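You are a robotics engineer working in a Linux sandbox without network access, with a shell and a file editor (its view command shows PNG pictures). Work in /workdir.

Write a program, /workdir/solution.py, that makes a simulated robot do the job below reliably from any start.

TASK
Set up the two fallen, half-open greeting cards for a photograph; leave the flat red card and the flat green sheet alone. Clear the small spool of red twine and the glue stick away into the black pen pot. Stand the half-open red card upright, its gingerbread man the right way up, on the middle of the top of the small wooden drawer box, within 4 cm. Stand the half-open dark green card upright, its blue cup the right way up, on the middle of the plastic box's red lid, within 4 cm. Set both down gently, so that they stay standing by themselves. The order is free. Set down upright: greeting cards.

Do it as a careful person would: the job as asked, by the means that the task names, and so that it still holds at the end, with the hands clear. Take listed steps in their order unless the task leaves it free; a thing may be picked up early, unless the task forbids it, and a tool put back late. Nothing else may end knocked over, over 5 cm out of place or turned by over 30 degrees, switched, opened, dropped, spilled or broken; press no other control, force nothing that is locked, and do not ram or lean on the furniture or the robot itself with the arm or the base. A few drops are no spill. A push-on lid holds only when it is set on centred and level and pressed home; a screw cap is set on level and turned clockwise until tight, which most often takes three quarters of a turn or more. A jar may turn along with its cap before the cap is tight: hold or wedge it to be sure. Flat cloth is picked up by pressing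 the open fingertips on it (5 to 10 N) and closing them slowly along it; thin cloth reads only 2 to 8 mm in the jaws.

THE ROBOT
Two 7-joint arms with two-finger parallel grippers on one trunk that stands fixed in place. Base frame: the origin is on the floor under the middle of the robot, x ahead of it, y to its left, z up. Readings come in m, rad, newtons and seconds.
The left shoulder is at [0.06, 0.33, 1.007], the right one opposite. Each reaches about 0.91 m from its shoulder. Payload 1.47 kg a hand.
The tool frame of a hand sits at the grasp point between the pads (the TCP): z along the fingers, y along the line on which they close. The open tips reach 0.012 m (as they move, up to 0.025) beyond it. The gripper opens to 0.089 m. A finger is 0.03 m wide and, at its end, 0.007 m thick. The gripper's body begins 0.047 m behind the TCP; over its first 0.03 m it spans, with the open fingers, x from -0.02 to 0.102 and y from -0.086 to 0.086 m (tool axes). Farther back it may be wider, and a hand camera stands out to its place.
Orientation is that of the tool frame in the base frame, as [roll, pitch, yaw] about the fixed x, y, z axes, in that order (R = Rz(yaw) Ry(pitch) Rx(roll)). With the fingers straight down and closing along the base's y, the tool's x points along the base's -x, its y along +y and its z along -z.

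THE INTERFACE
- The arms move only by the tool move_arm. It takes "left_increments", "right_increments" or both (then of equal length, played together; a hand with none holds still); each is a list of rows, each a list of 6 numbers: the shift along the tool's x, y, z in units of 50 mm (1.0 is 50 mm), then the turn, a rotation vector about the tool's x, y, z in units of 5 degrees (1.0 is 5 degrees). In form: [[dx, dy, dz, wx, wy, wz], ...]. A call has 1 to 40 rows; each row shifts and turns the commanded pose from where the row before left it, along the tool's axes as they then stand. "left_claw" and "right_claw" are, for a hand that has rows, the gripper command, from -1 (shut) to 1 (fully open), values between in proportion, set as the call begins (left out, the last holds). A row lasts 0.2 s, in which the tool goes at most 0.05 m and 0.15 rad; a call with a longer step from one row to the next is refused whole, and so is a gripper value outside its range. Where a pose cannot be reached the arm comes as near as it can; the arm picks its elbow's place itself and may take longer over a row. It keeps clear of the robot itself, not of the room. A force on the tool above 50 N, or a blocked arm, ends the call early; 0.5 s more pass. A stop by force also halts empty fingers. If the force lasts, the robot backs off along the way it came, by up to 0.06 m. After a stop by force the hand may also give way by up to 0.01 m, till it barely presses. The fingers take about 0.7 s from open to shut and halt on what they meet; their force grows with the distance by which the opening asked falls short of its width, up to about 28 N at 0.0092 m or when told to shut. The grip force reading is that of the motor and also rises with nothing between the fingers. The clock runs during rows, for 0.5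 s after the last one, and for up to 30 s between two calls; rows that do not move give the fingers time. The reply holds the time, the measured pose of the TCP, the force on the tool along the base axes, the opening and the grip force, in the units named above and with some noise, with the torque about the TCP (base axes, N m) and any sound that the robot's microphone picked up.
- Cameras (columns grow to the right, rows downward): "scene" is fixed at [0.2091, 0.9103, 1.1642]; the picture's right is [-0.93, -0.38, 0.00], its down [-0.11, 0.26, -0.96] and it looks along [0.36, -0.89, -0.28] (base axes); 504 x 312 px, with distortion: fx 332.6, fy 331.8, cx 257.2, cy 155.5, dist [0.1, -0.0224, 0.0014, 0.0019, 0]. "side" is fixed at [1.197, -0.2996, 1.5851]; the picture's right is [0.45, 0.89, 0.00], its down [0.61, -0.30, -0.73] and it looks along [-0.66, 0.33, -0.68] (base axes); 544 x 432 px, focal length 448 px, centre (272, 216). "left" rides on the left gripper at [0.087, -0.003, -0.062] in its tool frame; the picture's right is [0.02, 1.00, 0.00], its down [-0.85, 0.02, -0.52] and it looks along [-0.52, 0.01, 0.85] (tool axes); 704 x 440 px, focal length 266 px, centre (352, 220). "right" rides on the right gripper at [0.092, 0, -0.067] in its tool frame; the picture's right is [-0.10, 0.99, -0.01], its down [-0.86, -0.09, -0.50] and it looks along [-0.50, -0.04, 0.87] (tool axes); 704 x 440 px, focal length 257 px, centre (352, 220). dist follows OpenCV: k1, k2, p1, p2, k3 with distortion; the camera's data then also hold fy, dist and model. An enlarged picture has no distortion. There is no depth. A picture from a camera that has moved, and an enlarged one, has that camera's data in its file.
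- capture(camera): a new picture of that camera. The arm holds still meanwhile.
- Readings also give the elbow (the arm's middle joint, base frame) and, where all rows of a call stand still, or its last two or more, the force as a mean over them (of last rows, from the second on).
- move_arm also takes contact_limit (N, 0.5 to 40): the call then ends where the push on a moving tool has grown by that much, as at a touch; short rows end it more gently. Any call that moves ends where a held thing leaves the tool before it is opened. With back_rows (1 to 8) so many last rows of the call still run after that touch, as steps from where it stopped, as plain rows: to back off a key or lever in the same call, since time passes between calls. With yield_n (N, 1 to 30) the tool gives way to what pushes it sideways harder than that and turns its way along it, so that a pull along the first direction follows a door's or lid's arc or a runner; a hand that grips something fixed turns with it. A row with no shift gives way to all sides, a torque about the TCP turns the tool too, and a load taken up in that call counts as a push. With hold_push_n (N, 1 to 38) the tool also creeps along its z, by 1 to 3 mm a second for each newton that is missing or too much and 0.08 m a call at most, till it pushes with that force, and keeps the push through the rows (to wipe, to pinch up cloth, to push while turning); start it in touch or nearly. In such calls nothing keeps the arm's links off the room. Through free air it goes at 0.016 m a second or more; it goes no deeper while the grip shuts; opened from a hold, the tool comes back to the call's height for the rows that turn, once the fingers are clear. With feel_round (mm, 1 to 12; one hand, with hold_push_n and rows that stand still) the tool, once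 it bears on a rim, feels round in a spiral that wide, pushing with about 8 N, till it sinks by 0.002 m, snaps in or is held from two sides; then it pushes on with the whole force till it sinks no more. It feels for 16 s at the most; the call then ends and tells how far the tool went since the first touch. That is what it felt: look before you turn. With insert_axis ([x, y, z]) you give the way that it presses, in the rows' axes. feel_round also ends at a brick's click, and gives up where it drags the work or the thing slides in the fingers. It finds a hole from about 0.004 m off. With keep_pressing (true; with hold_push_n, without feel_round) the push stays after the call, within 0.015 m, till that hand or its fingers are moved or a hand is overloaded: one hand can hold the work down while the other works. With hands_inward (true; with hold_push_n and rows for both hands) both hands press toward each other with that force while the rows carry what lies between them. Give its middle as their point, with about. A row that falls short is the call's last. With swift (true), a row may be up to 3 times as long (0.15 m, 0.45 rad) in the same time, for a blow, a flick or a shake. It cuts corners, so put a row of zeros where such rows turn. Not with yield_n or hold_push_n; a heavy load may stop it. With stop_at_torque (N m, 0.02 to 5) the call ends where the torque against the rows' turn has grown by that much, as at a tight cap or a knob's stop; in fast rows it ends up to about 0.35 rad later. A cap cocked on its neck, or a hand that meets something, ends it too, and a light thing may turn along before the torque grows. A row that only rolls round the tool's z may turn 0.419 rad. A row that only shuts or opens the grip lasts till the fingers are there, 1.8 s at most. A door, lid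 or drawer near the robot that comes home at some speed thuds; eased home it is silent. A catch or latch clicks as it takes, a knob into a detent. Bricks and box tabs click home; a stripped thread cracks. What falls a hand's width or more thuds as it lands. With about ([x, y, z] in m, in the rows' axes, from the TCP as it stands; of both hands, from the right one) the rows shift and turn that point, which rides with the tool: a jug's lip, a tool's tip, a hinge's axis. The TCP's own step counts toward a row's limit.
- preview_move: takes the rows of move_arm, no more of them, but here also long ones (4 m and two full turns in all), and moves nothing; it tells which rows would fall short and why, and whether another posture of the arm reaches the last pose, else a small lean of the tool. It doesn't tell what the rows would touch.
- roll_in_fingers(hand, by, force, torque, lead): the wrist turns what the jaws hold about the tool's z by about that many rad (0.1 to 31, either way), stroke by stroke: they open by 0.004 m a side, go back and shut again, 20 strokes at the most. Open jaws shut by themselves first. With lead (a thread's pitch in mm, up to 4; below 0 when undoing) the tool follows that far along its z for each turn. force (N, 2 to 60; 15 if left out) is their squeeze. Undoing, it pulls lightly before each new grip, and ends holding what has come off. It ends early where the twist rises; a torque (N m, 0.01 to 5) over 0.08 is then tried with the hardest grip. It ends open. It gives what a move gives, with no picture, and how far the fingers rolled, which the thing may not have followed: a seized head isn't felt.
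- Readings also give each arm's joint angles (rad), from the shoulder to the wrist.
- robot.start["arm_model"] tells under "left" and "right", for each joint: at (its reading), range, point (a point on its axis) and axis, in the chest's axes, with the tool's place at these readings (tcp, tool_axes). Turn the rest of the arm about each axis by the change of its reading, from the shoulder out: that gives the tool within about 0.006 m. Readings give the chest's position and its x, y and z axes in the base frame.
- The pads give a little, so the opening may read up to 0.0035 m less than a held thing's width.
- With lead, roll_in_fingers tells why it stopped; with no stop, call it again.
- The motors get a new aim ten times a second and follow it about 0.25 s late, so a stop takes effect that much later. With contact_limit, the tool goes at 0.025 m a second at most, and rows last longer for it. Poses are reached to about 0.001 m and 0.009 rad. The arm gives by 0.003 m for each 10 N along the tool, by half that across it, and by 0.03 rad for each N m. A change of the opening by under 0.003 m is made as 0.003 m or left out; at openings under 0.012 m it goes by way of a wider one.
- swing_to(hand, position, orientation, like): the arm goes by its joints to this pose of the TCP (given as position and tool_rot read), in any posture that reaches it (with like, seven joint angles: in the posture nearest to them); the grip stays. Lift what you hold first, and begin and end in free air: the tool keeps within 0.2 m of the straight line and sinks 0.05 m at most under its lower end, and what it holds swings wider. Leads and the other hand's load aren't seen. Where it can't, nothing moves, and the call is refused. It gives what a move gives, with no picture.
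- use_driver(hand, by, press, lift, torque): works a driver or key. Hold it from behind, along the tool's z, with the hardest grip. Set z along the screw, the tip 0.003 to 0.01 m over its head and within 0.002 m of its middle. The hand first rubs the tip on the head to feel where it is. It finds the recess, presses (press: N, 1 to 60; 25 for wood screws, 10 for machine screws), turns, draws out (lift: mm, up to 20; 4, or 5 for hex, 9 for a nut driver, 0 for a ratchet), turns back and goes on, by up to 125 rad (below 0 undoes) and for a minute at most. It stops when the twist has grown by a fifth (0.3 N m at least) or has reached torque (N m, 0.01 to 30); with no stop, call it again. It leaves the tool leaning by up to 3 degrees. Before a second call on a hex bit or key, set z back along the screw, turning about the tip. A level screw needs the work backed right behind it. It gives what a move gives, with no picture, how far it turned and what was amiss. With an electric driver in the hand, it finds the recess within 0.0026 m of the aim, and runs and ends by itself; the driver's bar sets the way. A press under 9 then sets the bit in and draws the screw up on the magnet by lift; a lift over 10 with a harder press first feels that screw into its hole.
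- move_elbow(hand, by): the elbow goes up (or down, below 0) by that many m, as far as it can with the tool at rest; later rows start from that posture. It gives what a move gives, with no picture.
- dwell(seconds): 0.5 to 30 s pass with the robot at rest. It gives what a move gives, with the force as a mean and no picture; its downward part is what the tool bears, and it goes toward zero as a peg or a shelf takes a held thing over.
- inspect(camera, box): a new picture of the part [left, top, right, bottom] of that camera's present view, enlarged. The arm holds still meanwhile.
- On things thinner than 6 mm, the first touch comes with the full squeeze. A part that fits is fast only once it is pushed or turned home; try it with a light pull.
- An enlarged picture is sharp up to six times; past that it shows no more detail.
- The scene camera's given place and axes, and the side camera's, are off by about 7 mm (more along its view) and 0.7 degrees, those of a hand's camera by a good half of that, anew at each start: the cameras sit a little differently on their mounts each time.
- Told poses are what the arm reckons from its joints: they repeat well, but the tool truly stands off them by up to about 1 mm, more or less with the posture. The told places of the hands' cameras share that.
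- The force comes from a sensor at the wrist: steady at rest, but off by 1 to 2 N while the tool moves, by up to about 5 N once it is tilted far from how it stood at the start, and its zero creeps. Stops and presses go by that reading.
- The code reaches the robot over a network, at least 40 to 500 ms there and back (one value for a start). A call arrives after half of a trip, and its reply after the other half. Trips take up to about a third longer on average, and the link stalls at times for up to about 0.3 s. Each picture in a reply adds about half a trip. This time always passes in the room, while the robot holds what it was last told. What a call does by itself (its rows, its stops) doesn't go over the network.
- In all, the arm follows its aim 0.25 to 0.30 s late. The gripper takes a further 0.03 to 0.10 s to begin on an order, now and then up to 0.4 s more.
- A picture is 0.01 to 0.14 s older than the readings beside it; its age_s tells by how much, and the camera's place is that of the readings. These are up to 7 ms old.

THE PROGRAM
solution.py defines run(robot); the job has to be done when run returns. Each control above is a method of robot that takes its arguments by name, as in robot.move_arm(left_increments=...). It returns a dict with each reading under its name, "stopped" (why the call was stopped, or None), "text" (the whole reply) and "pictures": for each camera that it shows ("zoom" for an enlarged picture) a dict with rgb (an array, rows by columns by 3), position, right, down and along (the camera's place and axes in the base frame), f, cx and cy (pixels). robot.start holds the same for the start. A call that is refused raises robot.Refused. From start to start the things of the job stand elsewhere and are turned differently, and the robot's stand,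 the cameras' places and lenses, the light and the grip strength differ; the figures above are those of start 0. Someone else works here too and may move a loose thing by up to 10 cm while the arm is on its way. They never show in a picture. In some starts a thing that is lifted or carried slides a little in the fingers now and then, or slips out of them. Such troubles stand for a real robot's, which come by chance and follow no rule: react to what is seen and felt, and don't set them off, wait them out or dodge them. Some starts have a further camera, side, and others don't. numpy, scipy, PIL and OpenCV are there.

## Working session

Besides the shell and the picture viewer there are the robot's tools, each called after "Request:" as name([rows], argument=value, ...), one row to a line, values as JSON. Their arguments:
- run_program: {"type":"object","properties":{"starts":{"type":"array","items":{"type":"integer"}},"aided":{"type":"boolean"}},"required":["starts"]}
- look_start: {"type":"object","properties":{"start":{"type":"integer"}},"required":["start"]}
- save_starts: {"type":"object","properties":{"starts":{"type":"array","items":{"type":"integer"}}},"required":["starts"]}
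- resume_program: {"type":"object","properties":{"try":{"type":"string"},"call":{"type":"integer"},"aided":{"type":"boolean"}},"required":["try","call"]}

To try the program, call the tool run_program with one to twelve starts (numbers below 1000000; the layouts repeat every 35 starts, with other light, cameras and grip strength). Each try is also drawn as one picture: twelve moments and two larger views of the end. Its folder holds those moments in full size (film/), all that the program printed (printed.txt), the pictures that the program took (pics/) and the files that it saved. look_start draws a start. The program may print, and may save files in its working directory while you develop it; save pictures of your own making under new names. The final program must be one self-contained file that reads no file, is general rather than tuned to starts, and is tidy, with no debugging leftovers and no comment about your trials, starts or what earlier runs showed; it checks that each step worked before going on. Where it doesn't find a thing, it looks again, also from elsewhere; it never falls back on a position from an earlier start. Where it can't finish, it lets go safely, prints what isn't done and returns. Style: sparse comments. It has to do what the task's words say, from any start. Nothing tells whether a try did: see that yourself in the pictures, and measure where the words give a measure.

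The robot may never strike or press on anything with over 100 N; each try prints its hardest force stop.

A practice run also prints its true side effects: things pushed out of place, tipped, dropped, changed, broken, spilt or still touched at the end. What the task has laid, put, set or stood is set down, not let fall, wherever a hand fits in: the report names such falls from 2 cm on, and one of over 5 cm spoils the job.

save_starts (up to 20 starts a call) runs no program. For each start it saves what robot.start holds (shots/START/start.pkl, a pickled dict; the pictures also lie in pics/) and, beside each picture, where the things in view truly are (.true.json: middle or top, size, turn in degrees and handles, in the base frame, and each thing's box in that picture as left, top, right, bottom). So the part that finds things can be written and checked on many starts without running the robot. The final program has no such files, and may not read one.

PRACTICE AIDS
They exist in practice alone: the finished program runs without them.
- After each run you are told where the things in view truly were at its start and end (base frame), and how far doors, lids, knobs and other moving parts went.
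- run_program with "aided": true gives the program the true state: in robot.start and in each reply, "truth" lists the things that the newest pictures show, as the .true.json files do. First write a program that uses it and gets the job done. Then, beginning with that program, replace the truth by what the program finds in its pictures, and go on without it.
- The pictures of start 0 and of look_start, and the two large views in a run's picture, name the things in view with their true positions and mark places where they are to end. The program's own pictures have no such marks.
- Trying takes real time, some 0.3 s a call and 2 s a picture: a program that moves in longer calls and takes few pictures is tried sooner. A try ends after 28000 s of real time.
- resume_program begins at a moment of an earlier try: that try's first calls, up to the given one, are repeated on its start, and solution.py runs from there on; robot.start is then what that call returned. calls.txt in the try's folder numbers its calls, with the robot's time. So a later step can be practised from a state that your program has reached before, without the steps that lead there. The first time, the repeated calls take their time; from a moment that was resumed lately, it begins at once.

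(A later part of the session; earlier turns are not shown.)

```bash
cd /workdir && ls && wc -l src/*.py && cat mk.sh lg.sh && cat src/a_head.py src/b_arm.py
```

```text
all.py
bench.py
data
dev.py
devsrc
exp
lg.sh
mk.sh
mont.py
pics
runs
shots
solution.py
src
src_v1
start0
t1.py
t10.py
t11.py
t12.py
t13.py
t14.py
t15.py
t16.py
t17.py
t18.py
t19.py
t2.py
t3.py
t4.py
t5.py
t6.py
t7.py
t8.py
t9.py
tab.py
v
vw.py
   82 src/a_head.py
  130 src/b_arm.py
   89 src/c_view.py
  174 src/d_shape.py
  219 src/e_find.py
  211 src/f_move.py
  232 src/g_plan.py
  181 src/h_track.py
  190 src/i_job.py
 1508 total
#!/bin/sh
cd /workdir; cat src/*.py devsrc/log.py "$@" > solution.py; python -c "import solution"
#!/bin/sh
# short log of a run
sed -n '/-> desk/,$p' runs/$1/log.txt | grep -v -E '^ *[0-9.]+ +(sw . .* w [0-9.]+ $|mv . .* w [0-9.]+  \[\]$|confirm [lr]|check_load [lr]|carry [lr]|choose)' | cut -c1-${2:-170}
"""Clear the glue stick and the spool into the pen pot, then stand both greeting cards up."""
from collections import namedtuple
from contextlib import suppress
from functools import cached_property

import cv2
import numpy as np
from scipy.spatial.transform import Rotation

X, Y, Z = np.eye(3)
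HANDS = ("left", "right")


class Trouble(Exception):
    """A step that did not work and may be tried again."""


# ---------------------------------------------------------------- geometry

def unit(v):
    v = np.asarray(v, float)
    return v / np.maximum(np.linalg.norm(v, axis=-1, keepdims=True), 1e-12)


def turn(vector):
    return Rotation.from_rotvec(vector).as_matrix()


def turn_of(R):
    return Rotation.from_matrix(R).as_rotvec()


def axes(z, x):
    """The rotation with this z axis and an x axis as near as possible to x."""
    z = unit(z)
    x = unit(x - z * (z @ x))
    return np.column_stack([x, np.cross(z, x), z])


def pose(p=(0, 0, 0), R=np.eye(3)):
    T = np.eye(4)
    T[:3, :3], T[:3, 3] = R, p
    return T


def shifted(T, d):
    T = np.array(T)
    T[..., :3, 3] += d
    return T


def place(T, points):
    return points @ np.swapaxes(T[..., :3, :3], -1, -2) + T[..., None, :3, 3]


def heading(angle):
    return np.stack([np.cos(angle), np.sin(angle), np.zeros_like(angle)], -1)


def gap(A, B):
    return np.linalg.norm(A[:3, 3] - B[:3, 3]), np.linalg.norm(turn_of(A[:3, :3].T @ B[:3, :3]))


def glide(A, B, count, about=np.zeros(3)):
    """count poses from A (left out) to B, on which the tool point `about` goes straight."""
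    A, B = np.broadcast_arrays(A, B)
    lead = A.shape[:-2]
    A, B = A.reshape(-1, 4, 4), B.reshape(-1, 4, 4)
    t = (np.arange(count) + 1.0)[:, None] / count
    w = turn_of(np.swapaxes(A[:, :3, :3], 1, 2) @ B[:, :3, :3])
    R = A[:, None, :3, :3] @ turn((w[:, None] * t).reshape(-1, 3)).reshape(len(A), count, 3, 3)
    a, b = place(A, about[None]), place(B, about[None])
    out = np.tile(np.eye(4), (len(A), count, 1, 1))
    out[..., :3, :3], out[..., :3, 3] = R, a + (b - a) * t - R @ about
    return out.reshape(*lead, count, 4, 4)


def solid_distance(points, T, half, rounded):
    """From points to a box, or to a cylinder along its z; below 0 inside."""
    d = np.abs((points - T[:3, 3]) @ T[:3, :3])
    d = np.stack([np.hypot(d[..., 0], d[..., 1]), d[..., 2]], -1) - half[1:] if rounded else d - half
    return np.linalg.norm(np.maximum(d, 0), axis=-1) + np.minimum(d.max(-1), 0)


# ---------------------------------------------------------------- the arms

FULL_OPEN = 0.0888
STRAIGHT_ELBOW = 0.55
FINGERS = 32  # the first balls of the hand's shape


def linkage(width):
    return np.arcsin((width / 2 - 0.009) / 0.055)


def tip_reach(width):
    return 0.055 * np.cos(linkage(width)) - 0.0297


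def hand_balls(width, camera):
    """The hand's shape in the tool frame, as rows of x, y, z, radius."""
    h, tip, knuckle = width / 2, tip_reach(width), linkage(width) + 0.46
    side = [(x, h + 0.0035, tip - z, 0.0035) for x in (-0.0115, 0, 0.0115) for z in (0.0035, 0.018, 0.034)]
    side += [(x, h + 0.008, tip - z, 0.004) for x in (-0.004, 0.004) for z in (0.009, 0.03)]
    side += [(x, h + 0.011, tip - 0.046, 0.008) for x in (-0.007, 0.007)] + [(0, h + 0.026, tip - 0.061, 0.008)]
    back = [(0, 0.035 + 0.05 * np.sin(knuckle), 0.05 * np.cos(knuckle) - 0.091, 0.008),
            (0.014, 0.042, -0.058, 0.011), (-0.014, 0.042, -0.058, 0.011), (0, 0.026, -0.074, 0.027),
            (0, 0.018, -0.1, 0.034), (0, 0.008, -0.135, 0.04)]
    mirror = np.array([1, -1, 1, 1])
    body = [(0, 0, -0.175, 0.041), (0, 0, -0.22, 0.045), (0, 0, -0.25, 0.045), (-0.04, 0, -0.104, 0.03),
            (*(camera + (0.011, 0, -0.017)), 0.025), (0.068, 0, -0.112, 0.012)]
    return np.vstack([side, side * mirror, back, back * mirror, body])


class Arm:
    """Kinematics and shape of one arm; everything works on stacks of postures."""

    def __init__(self, hand, start):
        model, A = start["arm_model"][hand], np.array(start["chest axes"], float)
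        chest = np.array(start["chest position"], float)
        self.at = np.array(model["at"], float)
        self.low, self.high = np.array(model["range"], float).T
        self.low[3] = STRAIGHT_ELBOW
        self.point, self.axis = np.array(model["point"]) @ A + chest, unit(np.array(model["axis"]) @ A)
        self.tool = pose(np.array(model["tcp"]) @ A + chest, turn(turn_of((np.array(model["tool_axes"]) @ A).T)))
        self.cross = np.array([np.cross(np.eye(3), a) for a in self.axis])
        self.shoulder = self.point[0]
        self.mount = np.linalg.inv(tool_pose(start, hand)) @ camera_pose(start["pictures"][hand])

    def forward(self, q):
        d = q - self.at
        sin, cos = np.sin(d)[..., None, None], 1 - np.cos(d)[..., None, None]
        R, t = np.broadcast_to(np.eye(3), (*d.shape[:-1], 3, 3)), 0
        points, spins = np.empty((2, *d.shape, 3))
        for j, K in enumerate(self.cross):
            points[..., j, :], spins[..., j, :] = R @ self.point[j] + t, R @ self.axis[j]
            R = R @ (np.eye(3) + sin[..., j, :, :] * K + cos[..., j, :, :] * (K @ K))
            t = points[..., j, :] - R @ self.point[j]
        T = np.zeros((*d.shape[:-1], 4, 4))
        T[..., :3, :3], T[..., :3, 3], T[..., 3, 3] = R, t, 1
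        return T @ self.tool, points, spins

    def solve(self, goal, q, rounds):
        """Least joint motion toward the goal, as the robot's own control does it."""
        for k in range(rounds + 1):
            T, points, spins = self.forward(q)
            error = np.hstack([goal[..., :3, 3] - T[:, :3, 3],
                               0.3 * turn_of(goal[..., :3, :3] @ T[:, :3, :3].transpose(0, 2, 1))])
            if k < rounds:
                J = np.concatenate([np.cross(spins, T[:, None, :3, 3] - points), 0.3 * spins], 2)
                dq = (J @ np.linalg.solve(J.transpose(0, 2, 1) @ J + 1e-4 * np.eye(6), error[..., None]))[..., 0]
                q = np.clip(q + dq / np.maximum(1, np.abs(dq).max(1) / 0.4)[:, None], self.low, self.high)
        return q, np.linalg.norm(error, axis=1)

    def strain(self, q):
        room = np.minimum(q - self.low, self.high - q)
        room[..., 3] *= 2
        return (np.maximum(0, 0.6 - room) ** 2).sum(-1) * 6 + 0.3 * q[..., 2] ** 2 + np.minimum(q[..., 1] + 0.5, 0) ** 2

    def postures(self, goals, keep=4):
        """A few different good postures for each goal: the goals' numbers and the postures."""
        seeds = np.array([(-a, 0.2, a, 1.6, b, 1.3, c) for a in (-0.7, 0, 0.7) for b in (-1.3, 0, 1.3)
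                          for c in (-2, 0, 2)])
        out = goals[:, :3, 3] - 0.2 * goals[:, :3, 2] - self.shoulder
        q = np.tile(seeds, (len(goals), 1, 1))
        q[..., 0] += (self.axis[0, 2] * np.arctan2(out[:, 1], out[:, 0]))[:, None]
        q, error = self.solve(np.repeat(goals, len(seeds), 0), q.reshape(-1, 7), 22)
        inside = np.minimum(q - self.low, self.high - q).min(1) > 0.03
        cost = np.where((error < 1e-3) & inside, self.strain(q), np.inf).reshape(len(goals), -1)
        index, found = [], []
        for i, (qs, costs) in enumerate(zip(q.reshape(len(goals), -1, 7), cost)):
            taken = []
            for k in np.argsort(costs):
                if costs[k] < 4 and len(taken) < keep and all(np.abs(qs[k] - t).max() > 0.45 for t in taken):
                    taken.append(qs[k])
            index += [i] * len(taken)
            found += taken
        return np.array(index, int), np.array(found).reshape(-1, 7)

    def follow(self, q, paths):
        """The postures along each tool path, and the worst strain (infinite where it can't be followed)."""
        track, cost = np.zeros((*paths.shape[:2], 7)), np.zeros(len(q))
        q = np.array(q, float)
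        for k in range(paths.shape[1]):
            live = np.isfinite(cost)
            if not live.any():
                break
            new, error = self.solve(paths[live, k], q[live], 3)
            bad = (error > 0.002) | (np.minimum(new - self.low, self.high - new).min(1) < 0.02)
            cost[live] = np.where(bad, np.inf, np.maximum(cost[live], self.strain(new)))
            q[live] = new
            track[:, k] = q
        return track, cost

    def balls(self, q, width):
        """Centres and radii: the hand first, then the forearm, then the upper arm."""
        T, points, _ = self.forward(q)
        hand = hand_balls(width, self.mount[:3, 3])
        shoulder, elbow, wrist = (points[..., j, None, :] for j in (0, 3, 4))
        t = np.linspace(0, 1, 5)[:, None]
        centres = np.concatenate([place(T, hand[:, :3]), wrist + (elbow - wrist) * t,
                                  elbow + (shoulder - elbow) * t[1:]], -2)
        return centres, np.r_[hand[:, 3], 0.055, 0.06, 0.065, 0.07, 0.075, [0.07] * 4]


def tool_pose(state, hand):
    return pose(state[hand + "_position"], Rotation.from_euler("xyz", state[hand + "_tool_rot"]).as_matrix())


def camera_pose(picture):
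    R = np.column_stack([picture["right"], picture["down"], picture["along"]])
    return pose(picture["position"], turn(turn_of(R)))
```

```bash
cd /workdir && cat src/c_view.py src/d_shape.py
```

```text
# ---------------------------------------------------------------- pictures

def ramp(x, low, high):
    return np.clip((x - low) / (high - low), 0, 1)


def blur(image, sigma):
    return cv2.GaussianBlur(image, (0, 0), sigma)


class View:
    """One picture of a hand's camera, with the hand's own fingers masked out."""

    def __init__(self, picture, hand, tool, width):
        self.hand, self.rgb, self.f = hand, np.asarray(picture["rgb"], np.uint8), picture["f"]
        self.middle = np.array([picture["cx"], picture["cy"]]) - 0.5
        self.T = self.told = camera_pose(picture)
        self.free, self.blurred = np.ones(self.rgb.shape[:2], np.uint8), {}
        balls = hand_balls(width, np.zeros(3))
        pad, link, root = np.arange(13), np.r_[13, 14, 15, 32, 33, 34], np.r_[15, 32, 35]
        other = lambda part: part + np.where(part < FINGERS, 16, 6)
        corners = np.array([(x, y, z) for x in (-1, 1) for y in (-1, 1) for z in (-1, 1)])
        palm = corners * (0.03, 0.055, 0.02) + (0, 0, -0.065)
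        for part in (pad, link, root, other(pad), other(link), other(root)):
            self.cover(self.free, place(tool, (balls[part, None, :3] + corners * (balls[part, None, 3:] + 0.002))
                                        .reshape(-1, 3)), 0)
        self.cover(self.free, place(tool, palm), 0)

    def smooth(self, sigma=0.7):
        level = int(np.clip(np.round(np.log2(sigma / 0.7)), 0, 3))
        if level not in self.blurred:
            self.blurred[level] = blur(self.rgb, 0.7 * 2 ** level)
        return self.blurred[level]

    @cached_property
    def colours(self):
        r, g, b = np.log(self.smooth().astype(np.float32) + 6).transpose(2, 0, 1)
        light, plain = np.exp((r + g + b) / 3), ramp(np.abs(r - g), 0.35, 0.2)
        maps = dict(red=ramp(r - g, 0.38, 0.6), green=ramp(g - r, 0.1, 0.3), dark=ramp(light, 80, 55) * plain,
                    grey=ramp(np.abs(r - b), 0.3, 0.12) * ramp(light, 45, 65) * plain,
                    wood=ramp(r - b, 0.15, 0.3) * ramp(r - g, 0.5, 0.35) * ramp(r - g, -0.1, 0))
        return {name: np.uint8(255 * m) for name, m in maps.items()}

    @property
    def eye(self):
        return self.T[:3, 3]

    def project(self, points):
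        c = (points - self.eye) @ self.T[:3, :3]
        return np.clip(c[..., :2] * (self.f / np.maximum(c[..., 2:], 1e-4)) + self.middle, -2e4, 2e4)

    def cover(self, mask, points, value):
        cv2.fillConvexPoly(mask, cv2.convexHull(np.round(self.project(points)).astype(np.int32)), value)

    def sample(self, image, points):
        pixels = self.project(points).astype(np.float32)
        flat = np.resize(pixels, (pixels.size // 2 // 256 + 1, 256, 2))
        values = cv2.remap(image, flat, None, cv2.INTER_LINEAR)
        return values.reshape(-1, *image.shape[2:])[:pixels.size // 2].reshape(*points.shape[:-1], *image.shape[2:])

    def flat(self, image, grid, z):
        """The image as it would lie on the level plane at height z; rows go along x, columns along y."""
        corner, step, shape = grid
        plane = np.column_stack([step * Y, step * X, np.r_[corner, z] - self.eye])
        H = np.array([[self.f, 0, self.middle[0]], [0, self.f, self.middle[1]], [0, 0, 1]]) @ self.T[:3, :3].T @ plane
        out = cv2.warpPerspective(image, H, shape[::-1], flags=cv2.INTER_LINEAR | cv2.WARP_INVERSE_MAP)
        out[np.add.outer(H[2, 1] * np.arange(shape[0]), H[2, 0] * np.arange(shape[1])) + H[2, 2] < 0.01] = 0
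        return out


def grid_over(low, high, step):
    return np.array(low, float), step, tuple(int(n) for n in np.ceil(np.subtract(high, low) / step))


def desk_height(views, area):
    """The height at which the pictures, laid flat, agree best."""
    grid = grid_over(*area, 0.008)
    layers = []
    for view in views:
        grey = np.log(view.rgb.mean(2, dtype=np.float32) + 8)
        layers.append(np.tanh(10 * (blur(grey, 2) - blur(grey, 6))) * view.free)
    heights = np.arange(0.6, 0.92, 0.005)
    agreement = []
    for z in heights:
        flats = np.array([view.flat(layer, grid, z) for view, layer in zip(views, layers)])
        agreement.append((flats.sum(0) ** 2).sum() / (flats ** 2).sum())
    return heights[np.argmax(agreement)]


# ---------------------------------------------------------------- the things' shapes

LEAF, CARD_HEIGHT, HALF_OPEN = 0.105, 0.148, np.radians(16)
SPOOL_RADIUS, SPOOL_HEIGHT, STICK_RADIUS, STICK_HEIGHT = 0.016, 0.032, 0.0123, 0.097
POT_RADIUS, POT_BORE, POT_HEIGHT, POT_FLOOR = 0.0404, 0.037, 0.098, 0.004
LID_TOP, LID_FLOOR, BOX_TOP = 0.068, 0.064, 0.128
CARDS, SMALL = ("red card", "green card"), ("glue stick", "spool")
FLIP = pose(CARD_HEIGHT * Z, turn(np.pi * X))  # a card's front and back swapped, and so its top and bottom


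def edge_rows(points, along, first, second, crease):
    """Rows of edge samples: point, direction, the two faces' normals, and whether it shows between them."""
    points = np.asarray(points, float)
    parts = [np.broadcast_to(v, points.shape) for v in (points, along, first, second)]
    return np.column_stack([*parts, np.full(len(points), crease)])


def line(a, b, first, second, crease, step=0.008):
    count = max(2, round(np.linalg.norm(b - a) / step))
    return edge_rows(a + (b - a) * (np.arange(count)[:, None] + 0.5) / count, unit(b - a), first, second, crease)


def ring(core, radius, z):
    """Points and outward normals round a rectangle of half sides `core`, grown by `radius`."""
    points, normals = [], []
    corners = np.array([(1, 1, 0), (-1, 1, 0), (-1, -1, 0), (1, -1, 0)]) * (*core, 0)
    for k, corner in enumerate(corners):
        arc = heading((k + (np.arange(6) + 0.5) / 6) * np.pi / 2)[:6 * (radius > 0)]
        side = corners[(k + 1) % 4] - corner
        count = round(np.linalg.norm(side) / 0.01)
        points += [corner] * len(arc) + [corner + side * (j + 0.5) / count for j in range(count)]
        normals += [*arc] + [heading((k + 1) * np.pi / 2)] * count
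    return np.array(points) + radius * np.array(normals) + z * Z, np.array(normals)


def loft(core, profile):
    """The level edges of a convex body with this profile of (radius, height, crease), from the bottom up."""
    steps = np.diff(np.array(profile)[:, :2], axis=0)
    faces = [(0, -1), *unit(steps[:, ::-1] * (1, -1)), (0, 1)]
    out = []
    for (radius, z, crease), below, above in zip(profile, faces, faces[1:]):
        p, n = ring(core, radius, z)
        out.append(edge_rows(p, np.cross(Z, n), below[0] * n + below[1] * Z, above[0] * n + above[1] * Z, crease))
    return np.vstack(out)


def barrel(radius, low, high):
    """The upright outline of a cylinder."""
    angles = np.arange(24) * np.pi / 12
    return np.vstack([line(radius * heading(a) + low * Z, radius * heading(a) + high * Z,
                           heading(a - np.pi / 24), heading(a + np.pi / 24), 0, 0.004) for a in angles])


def band(inner, outer, low, high):
    inside = loft((0, 0), [(inner, low, 0), (inner, high, 0)])
    inside[:, [6, 7, 9, 10]] *= -1
    return np.vstack([inside, loft((0, 0), [(outer, low, 0), (outer, high, 0)])])


def patch(origin, a, b, counts):
    return np.array([origin + a * (i + 0.5) / counts[0] + b * (j + 0.5) / counts[1]
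                     for i in range(counts[0]) for j in range(counts[1])])


def circle(radius, z):
    return ring((0, 0), radius, z)[0][::2]


def coat(colour, points, weight=1.0, facing=(0, 0, 0), least=-0.15):
    """Points that show a colour (a weight below 0: that don't) to an eye that they face at least so much."""
    return colour, points, weight, np.broadcast_to(facing, points.shape), least


class Shape:
    """rests: how it can lie still; turns: its symmetry about z (0: round); tint: its colour against others."""

    def __init__(self, outline, hull, skin, rests=(np.eye(3),), turns=1, tint=None):
        self.outline, self.hull, self.skin, self.rests, self.turns, self.tint = outline, hull, skin, rests, turns, tint
        low, high = hull.min(0), hull.max(0)
        self.centre, self.half = (low + high) / 2, (high - low) / 2
        self.solids, self.body = [(pose(self.centre), self.half, turns == 0)], hull


def leaf(side):
    """Direction from the fold and outward normal of the front (-1) or back (1) leaf. The card's z is its up."""
    along = heading(side * HALF_OPEN)
    return along, side * np.cross(Z, along)


def card_shape(colour, tint):
    top, outline, skin, solids = CARD_HEIGHT * Z, [], [], []
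    for side in (-1, 1):
        along, normal = leaf(side)
        end = LEAF * along
        outline += [line(0 * Z, end, normal, -Z, 1), line(top, top + end, normal, Z, 1), line(end, end + top, normal, X, 1)]
        skin.append(patch(0 * Z, end, top, (5, 6)))
        solids.append((pose((end + top) / 2, axes(Z, along)), np.array([LEAF, 0.001, CARD_HEIGHT]) / 2, False))
    outline.append(line(0 * Z, top, leaf(-1)[1], leaf(1)[1], 0))
    hull = np.array([p + z for p in (0 * Z, LEAF * leaf(-1)[0], LEAF * leaf(1)[0]) for z in (0 * Z, top)])
    (along, front), plain, middle = leaf(-1), np.vstack(skin), np.array([LEAF, CARD_HEIGHT]) / 2
    border, panel = ((ring(middle - inset, 0, 0)[0][::2, :2] + middle) @ [along, Z] for inset in (0.003, 0.013))
    coats = [coat(colour, np.vstack([plain, border]), 1, [-front] * len(plain) + [front] * len(border)),
             coat(colour, panel, -1.2, front, 0.25)]
    lying = np.array([along, -Z, -front])
    shape = Shape(np.vstack(outline), hull, coats, (lying, lying @ FLIP[:3, :3], np.eye(3), turn(np.pi / 2 * Y)), 1, tint)
    shape.solids, shape.body = solids, np.vstack([hull, shape.outline[::3, :3], plain])
    return shape


def round_shape(radius, height, outline, skin, **more):
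    shape = Shape(np.vstack(outline), np.vstack([ring((0, 0), radius, z)[0] for z in (0, height)]), skin, turns=0, **more)
    shape.body = np.vstack([circle(radius, z) for z in np.linspace(0, height, round(height / 0.016) + 1)])
    return shape


def make_shapes():
    redder, greener, darker = np.array([0.7, -0.7, 0]), np.array([-0.7, 0.7, 0]), np.full(3, -0.58)
    either = np.eye(3), turn(np.pi / 2 * Y)
    core = 0.055, 0.019
    lid = Shape(loft(core, [(0.0296, 0.051, 0), (0.0296, 0.065, 0), (0.028, 0.0675, 0)]),
                np.vstack([ring(core, 0.03, z)[0] for z in (0, LID_TOP)]),
                [coat("red", patch(np.array([-0.075, -0.04, LID_FLOOR]), 0.15 * X, 0.08 * Y, (7, 4)))], turns=2, tint=redder)
    a, b = core = 0.1417, 0.0672
    corners = [np.array([x, y, 0]) for x in (-a, a) for y in (-b, b)]
    box = Shape(np.vstack([loft(core, [(0, 0, 0), (0, BOX_TOP, 1)])]
                          + [line(c, c + BOX_TOP * Z, np.sign(c) * X, np.sign(c) * Y, 0) for c in corners]),
                np.array([c + z * Z for c in corners for z in (0, BOX_TOP)]),
                [coat("wood", patch(corners[0] + BOX_TOP * Z, 2 * a * X, 2 * b * Y, (8, 4)))], turns=2)
    box.solids.append((pose(0.055 * Z), np.array([0.105, b + 0.022, 0.045]), False))  # the knobs
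    pot = round_shape(POT_RADIUS, POT_HEIGHT, [band(POT_BORE, POT_RADIUS, 0.0915, POT_HEIGHT),
                                               loft((0, 0), [(0.0398, 0, 0), (0.0398, 0.009, 0)])],
                      [coat("dark", circle(0.03, POT_FLOOR)), coat("dark", circle(0.055, POT_FLOOR), -0.5)], tint=darker)
    r, h = SPOOL_RADIUS, SPOOL_HEIGHT
    twine = np.vstack([circle(0.013, z) for z in (0.009, 0.016)])
    ends = np.vstack([circle(0.008, z)[::2] for z in (0, h)])
    spool = round_shape(r, h, [loft((0, 0), [(r, 0, 1), (r, h, 1)]), barrel(0.014, 0.006, 0.016)],
                        [coat("red", twine, 1.5, unit(twine * (1, 1, 0)), 0.35), coat("red", circle(0.03, h / 2), -1),
                         coat("wood", ends, 0.8, unit((ends - h / 2) * Z), 0.35)], rests=either)
    r, h = STICK_RADIUS, STICK_HEIGHT
    stick = round_shape(r, h, [loft((0, 0), [(r, 0, 0), (r, 0.059, 1), (r, 0.0943, 0), (0.011, 0.0963, 0)]),
                               barrel(r, 0.015, 0.09)],
                        [coat("grey", np.vstack([circle(0.004, z) for z in (0.05, 0.07, 0.088)])),
                         coat("grey", np.vstack([circle(0.028, z) for z in (0.07, 0.088)]), -0.7)], rests=either)
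    return {"lid": lid, "green card": card_shape("green", greener), "red card": card_shape("red", redder),
            "drawer box": box, "pen pot": pot, "glue stick": stick, "spool": spool}


SHAPES = make_shapes()


class Thing:
    def __init__(self, name, T):
        self.name, self.shape, self.T = name, SHAPES[name], np.array(T)
        self.support = self.score = 0.0  # how well pictures bore out its outline, and outline and colours together

    @property
    def hull(self):
        return place(self.T, self.shape.hull)

    @property
    def centre(self):
        return place(self.T, self.shape.centre[None])[0]

    def nudge(self, step):
        R, centre = turn(step[3:]), self.centre
        self.T = pose(centre + step[:3] - R @ centre, R) @ self.T

    def step_to(self, other):
        return np.r_[other.centre - self.centre, turn_of(other.T[:3, :3] @ self.T[:3, :3].T)]

    def distance(self, points):
        return np.min([solid_distance(points, self.T @ T, half, rounded) for T, half, rounded in self.shape.solids], 0)
```

```bash
cd /workdir && cat src/e_find.py
```

```text
# ---------------------------------------------------------------- finding things

def open_pixels(view, thing, others):
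    """Where the picture is neither hand nor another thing that hides this one or has its colour."""
    mask = view.free.copy()
    for other in others:
        nearer = thing.T.any() and np.linalg.norm(other.centre - view.eye) < np.linalg.norm(thing.centre - view.eye)
        if other.name != "pen pot" and (nearer or other.shape.skin[0][0] == thing.shape.skin[0][0]):
            view.cover(mask, other.hull, 0)
    return mask


# Per outline sample: its place, the outward direction, offsets along that, the edge strength at each offset,
# the usual strength of the texture round it, and the size of a pixel there.
Scan = namedtuple("Scan", "points out offsets strength texture pixel")


def scan(thing, view, mask, reach):
    """Edge strength across the thing's expected outline, averaged along it so that fine patterns cancel."""
    rows, R = thing.shape.outline, thing.T[:3, :3]
    sight = unit((view.eye - thing.T[:3, 3]) @ R - rows[:, :3])
    first, second = (sight * rows[:, 6:9]).sum(1), (sight * rows[:, 9:12]).sum(1)
    rim, out = first * second < 0, np.cross(rows[:, 3:6], sight)
    shown = (rim | (np.minimum(first, second) > 0.1) & (rows[:, 12] > 0)) & (np.linalg.norm(out, axis=1) > 0.25)
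    out = unit(out * (out * (rows[:, 6:9] + rows[:, 9:12])).sum(1)[:, None]) @ R.T
    points = place(thing.T, rows[:, :3])
    pixel = np.abs((points - view.eye) @ view.T[:3, 2]) / view.f
    offsets = np.maximum(reach / 7, 0.7 * pixel)[:, None] * np.arange(-8, 9)
    probes = points[:, None] + offsets[..., None] * out[:, None]
    k = shown & view.sample(mask, probes[:, 4:13:4]).all(1)
    lengthwise = 0.0015 * np.arange(-2, 3)[:, None, None, None] * (rows[k, None, 3:6] @ R.T)
    rgb = view.sample(view.smooth(0.04 * reach / np.median(pixel)), probes[k] + lengthwise).mean(0)
    drop = (rgb[:, :-2] - rgb[:, 2:]) / (rgb.mean(1, keepdims=True) + 15)
    strength, inside = np.linalg.norm(drop, axis=2), view.sample(view.free, probes[k])
    if thing.shape.tint is not None:
        strength = np.where(rim[k, None], drop @ thing.shape.tint, 0.5 * strength)
    return Scan(points[k], out[k], offsets[k, 1:-1], np.maximum(strength, 0) * inside[:, :-2] * inside[:, 2:],
                np.median(np.abs(strength), axis=1), pixel[k])


def scan_all(thing, views, masks, reach):
    return Scan(*map(np.concatenate, zip(*(scan(thing, view, mask, reach) for view, mask in zip(views, masks)))))


def measure(edges, reach):
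    """How far the pictured edges lie from the expected ones, and with what weight."""
    before, middle, after = edges.strength[:, :-2], edges.strength[:, 1:-1], edges.strength[:, 2:]
    clear = np.where((middle >= before) & (middle >= after), middle / (middle + 0.1), 0)
    clear = clear * np.exp(-0.5 * (edges.offsets[:, 1:-1] / np.maximum(0.7 * reach, 1.5 * edges.pixel[:, None])) ** 2)
    i, k = np.arange(len(clear)), clear.argmax(1)
    a, b, c = before[i, k], middle[i, k], after[i, k]
    miss = edges.offsets[i, k + 1] + edges.offsets[:, 8] * np.clip((a - c) / (2 * (a - 2 * b + c) - 1e-6), -0.5, 0.5)
    return miss, clear[i, k] ** 2 / (0.001 ** 2 + edges.pixel ** 2)


def best_shift(thing, views, masks, play, frame, reach=0.012):
    """Of all small shifts, the one that lays most of the outline on edges."""
    edges = scan_all(thing, views, masks, reach)
    shifts = (np.indices((13, 13, 13)).reshape(3, -1).T - 6) * reach / 7
    shifts = shifts[(np.linalg.norm(shifts / play, axis=1) < 2.5) & (np.linalg.norm(shifts, axis=1) < reach)]
    at = np.clip(np.round(shifts @ frame.T @ edges.out.T / edges.offsets[:, 8]).astype(int) + 7, 0, 14)
    votes = 1 + (edges.strength / (edges.strength + 0.15))[np.arange(len(edges.out)), at].sum(1)
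    return frame @ shifts[np.argmax(votes * (1 - 0.02 * ((shifts / play) ** 2).sum(1)))]


def resting(thing, floor):
    """The step (shift and turn) that would bring the thing to rest on a level floor."""
    ups = [thing.T[:3, :3] @ (rest[2] * (1, flip, flip)) for rest in thing.shape.rests for flip in (1, -1)]
    if thing.shape.turns == 0:
        axis = thing.T[:3, 2]
        ups = [axis, -axis] + [unit(Z - axis * axis[2] + 1e-9)] * (len(thing.shape.rests) > 1)
    return np.r_[0, 0, floor - thing.hull[:, 2].min(), np.cross(max(ups, key=lambda v: v[2]), Z)]


WIDE, NARROW = (0.016, 0.011, 0.007, 0.004, 0.003), (0.005, 0.003, 0.002)


def fit(thing, views, others, play, floor=None, frame=np.eye(3), reaches=NARROW):
    """A copy of the thing with its outline drawn onto the pictured edges.

    play: how far it may well shift and turn, in the axes of `frame`, from where it is or from rest on `floor`.
    """
    masks = [open_pixels(view, thing, others) for view in views]
    start = Thing(thing.name, shifted(thing.T, best_shift(thing, views, masks, play[:3], frame)))
    new, both = Thing(thing.name, start.T), np.kron(np.eye(2), frame)
    prior = both @ np.diag(np.array(play) ** -2.0) @ both.T
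    for reach in reaches:
        edges = scan_all(new, views, masks, reach)
        miss, weight = measure(edges, reach)
        J, step = np.hstack([edges.out, np.cross(edges.points - new.centre, edges.out)]), np.zeros(6)
        aim = new.step_to(start) if floor is None else resting(new, floor)
        for _ in range(4):
            w = 0.1 * weight / (1 + ((miss - J @ step) / (0.25 * reach)) ** 2)
            step = np.linalg.solve((J.T * w) @ J + prior, (J.T * w) @ miss + prior @ aim)
        new.nudge(step)
    new.support = outline_support(scan_all(new, views, masks, 0.005))
    new.score = new.support * colour_support(new, views, masks)
    return new


def outline_support(edges):
    """How clearly the outline lies on edges, 0 to 1, in the direction in which it does so least."""
    on, out = edges.strength[:, 6:9].max(1), edges.out
    clear = np.maximum(0, (on - edges.texture) / (on + edges.texture + 0.04))
    mean, slack = clear.sum() / (len(on) + 5), (2 + 0.03 * len(on)) * np.eye(3)
    return min(mean, np.linalg.eigvals(np.linalg.solve(out.T @ out + slack, (out.T * clear) @ out + mean * slack)).real.min())


def colour_support(thing, views, masks):
    support = 1.0
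    for colour, points, weight, facing, least in thing.shape.skin:
        points, facing, shown, count = place(thing.T, points), facing @ thing.T[:3, :3].T, 0.0, 1.0
        for view, mask in zip(views, masks):
            seen = view.sample(mask, points) * 1.0 * ((unit(view.eye - points) * facing).sum(1) > least)
            shown, count = shown + seen @ view.sample(view.colours[colour], points) / 255, count + seen.sum()
        support *= ramp((shown + 0.4) / count, 0.1, 0.6) if weight > 0 else 1 + 0.5 * weight * shown / count
    return support


class Layers:
    """Colours and edges of several pictures, laid flat at any height and averaged."""

    STEP = 0.005

    def __init__(self, views, masks, area):
        self.views, self.masks, self.cache = views, masks, {}
        self.grid = grid_over(*area, self.STEP)

    def get(self, kind, z):
        key = kind, round(z / 0.003)
        if key not in self.cache:
            total, count = 0, 0.7
            for view, mask in zip(self.views, self.masks):
                seen = cv2.erode(view.flat(mask, self.grid, z), np.ones((3, 3))).astype(np.float32)
                if seen.any():
                    layer = self.edges(view, z) if kind == "edge" else view.flat(view.colours[kind], self.grid, z) / 255
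                    total, count = total + layer * seen, count + seen
            self.cache[key] = np.broadcast_to(total / count, self.grid[2])
        return self.cache[key]

    def edges(self, view, z):
        """Complex: the size tells how clear an edge is, the angle is twice that of its normal."""
        corner, step, (rows, columns) = self.grid
        flat = np.log(view.flat(view.smooth(), (corner - step / 4, step / 2, (2 * rows, 2 * columns)), z) + np.float32(15))
        gx, gy = cv2.Sobel(flat, -1, 0, 1, scale=0.25), cv2.Sobel(flat, -1, 1, 0, scale=0.25)
        ones = np.ones((1, 3))
        twice = np.dstack([cv2.transform(gx * gx - gy * gy, ones), cv2.transform(2 * gx * gy, ones)])
        twice /= cv2.transform(gx * gx + gy * gy, ones)[..., None] + 0.01
        return blur(cv2.resize(twice, (columns, rows), interpolation=cv2.INTER_AREA), 0.7) @ np.array([1, 1j], np.complex64)


def guesses(name, views, others, area, floor, rests, count):
    """The best places and turns of a thing at rest, by trying them all."""
    shape, margin = SHAPES[name], 34
    masks = [open_pixels(view, Thing(name, np.zeros((4, 4))), others) for view in views]
    layers = Layers(views, masks, (np.subtract(area[0], margin * Layers.STEP), np.add(area[1], margin * Layers.STEP)))
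    rows, columns = np.array(layers.grid[2]) - 2 * margin
    found = []
    for rest in rests:
        T = pose(-rest @ shape.centre, rest)
        T[2, 3] += floor - place(T, shape.hull)[:, 2].min()
        probes = []
        for colour, points, weight, facing, _ in shape.skin:
            points = place(T, points[facing @ rest[2] > -0.3])
            probes += [(layers.get(colour, round(p[2] / 0.006) * 0.006), p, 0, weight / len(points)) for p in points]
        points, along = place(T, shape.outline[:, :3]), shape.outline[:, 3:6] @ rest.T
        level = np.abs(along[:, 2]) < 0.01
        level &= points[:, 2] > points[level, 2].max() - 0.003
        probes += [(layers.get("edge", points[level, 2].mean()), p, np.arctan2(t[1], t[0]), -1.5 / level.sum())
                   for p, t in zip(points[level], along[level])]
        best, best_yaw = np.full((rows, columns), -9, np.float32), np.zeros((rows, columns))
        span = 2 * np.pi / max(1, shape.turns) if shape.turns or rest[2, 2] < 0.5 else 0.01
        for yaw in np.arange(0, span, min(0.3, 0.008 / shape.half.max())):
            score, R = np.zeros((rows, columns), np.float32), turn(yaw * Z)[:2, :2] / Layers.STEP
            for layer, p, angle, weight in probes:
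                i, j = np.round(R @ p[:2]).astype(int) + margin
                part = layer[i:i + rows, j:j + columns]
                score += weight * ((part * np.exp(-2j * (angle + yaw))).real if np.iscomplexobj(part) else part)
            best_yaw[score > best] = yaw
            best = np.maximum(best, score)
        peaks = np.argwhere((best >= cv2.dilate(best, np.ones((5, 5)))) & (best > 0.1))
        for i, j in peaks[np.argsort(-best[tuple(peaks.T)])[:count]]:
            where = pose(np.r_[area[0] + Layers.STEP * np.array([i, j]), 0], turn(best_yaw[i, j] * Z))
            found.append(Thing(name, where @ T))
    return found


def calibrate(things, views, offsets, reaches=(0.014, 0.01, 0.007, 0.005, 0.004, 0.003, 0.003)):
    """Fit the things and the small offset of each hand's camera on its bracket together."""
    size = 6 * (len(things) + len(HANDS))
    for reach in reaches:
        blocks, prior, aim = [], np.zeros((size // 6, 6)), np.zeros((size // 6, 6))
        for k, thing in enumerate(things):
            aim[k, 3:] = resting(thing, 0)[3:]
            prior[k] = [0.03 ** -2] * 3 + [(0.1 if thing.name in CARDS else 0.002) ** -2] * 2 + [0.3 ** -2]
            others = [other for other in things if other is not thing]
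            for view in views:
                edges = scan(thing, view, open_pixels(view, thing, others), reach)
                (points, out, *_), (miss, weight) = edges, measure(edges, reach)
                J, R = np.zeros((len(points), size // 6, 6)), view.T[:3, :3]
                J[:, k] = np.hstack([out, np.cross(points - thing.centre, out)])
                J[:, len(things) + HANDS.index(view.hand)] = -np.hstack([out @ R, np.cross(points - view.eye, out) @ R])
                blocks.append((J.reshape(-1, size), miss, weight / (3 + 1e-6 * weight.sum() / 2)))
        for k, hand in enumerate(HANDS, len(things)):
            prior[k], aim[k] = np.repeat([0.004, 0.007], 3) ** -2, -np.r_[offsets[hand][:3, 3], turn_of(offsets[hand][:3, :3])]
        J, miss, weight = map(np.concatenate, zip(*blocks))
        step = np.zeros(size)
        for _ in range(4):
            w = weight / (1 + ((miss - J @ step) / (0.25 * reach)) ** 2)
            step = np.linalg.solve((J.T * w) @ J + np.diag(prior.ravel()), (J.T * w) @ miss + (prior * aim).ravel())
        steps = step.reshape(-1, 6)
        for thing, part in zip(things, steps):
            thing.nudge(part)
        for hand, part in zip(HANDS, steps[len(things):]):
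            offsets[hand] = offsets[hand] @ pose(part[:3], turn(part[3:]))
        for view in views:
            view.T = view.told @ offsets[view.hand]
```

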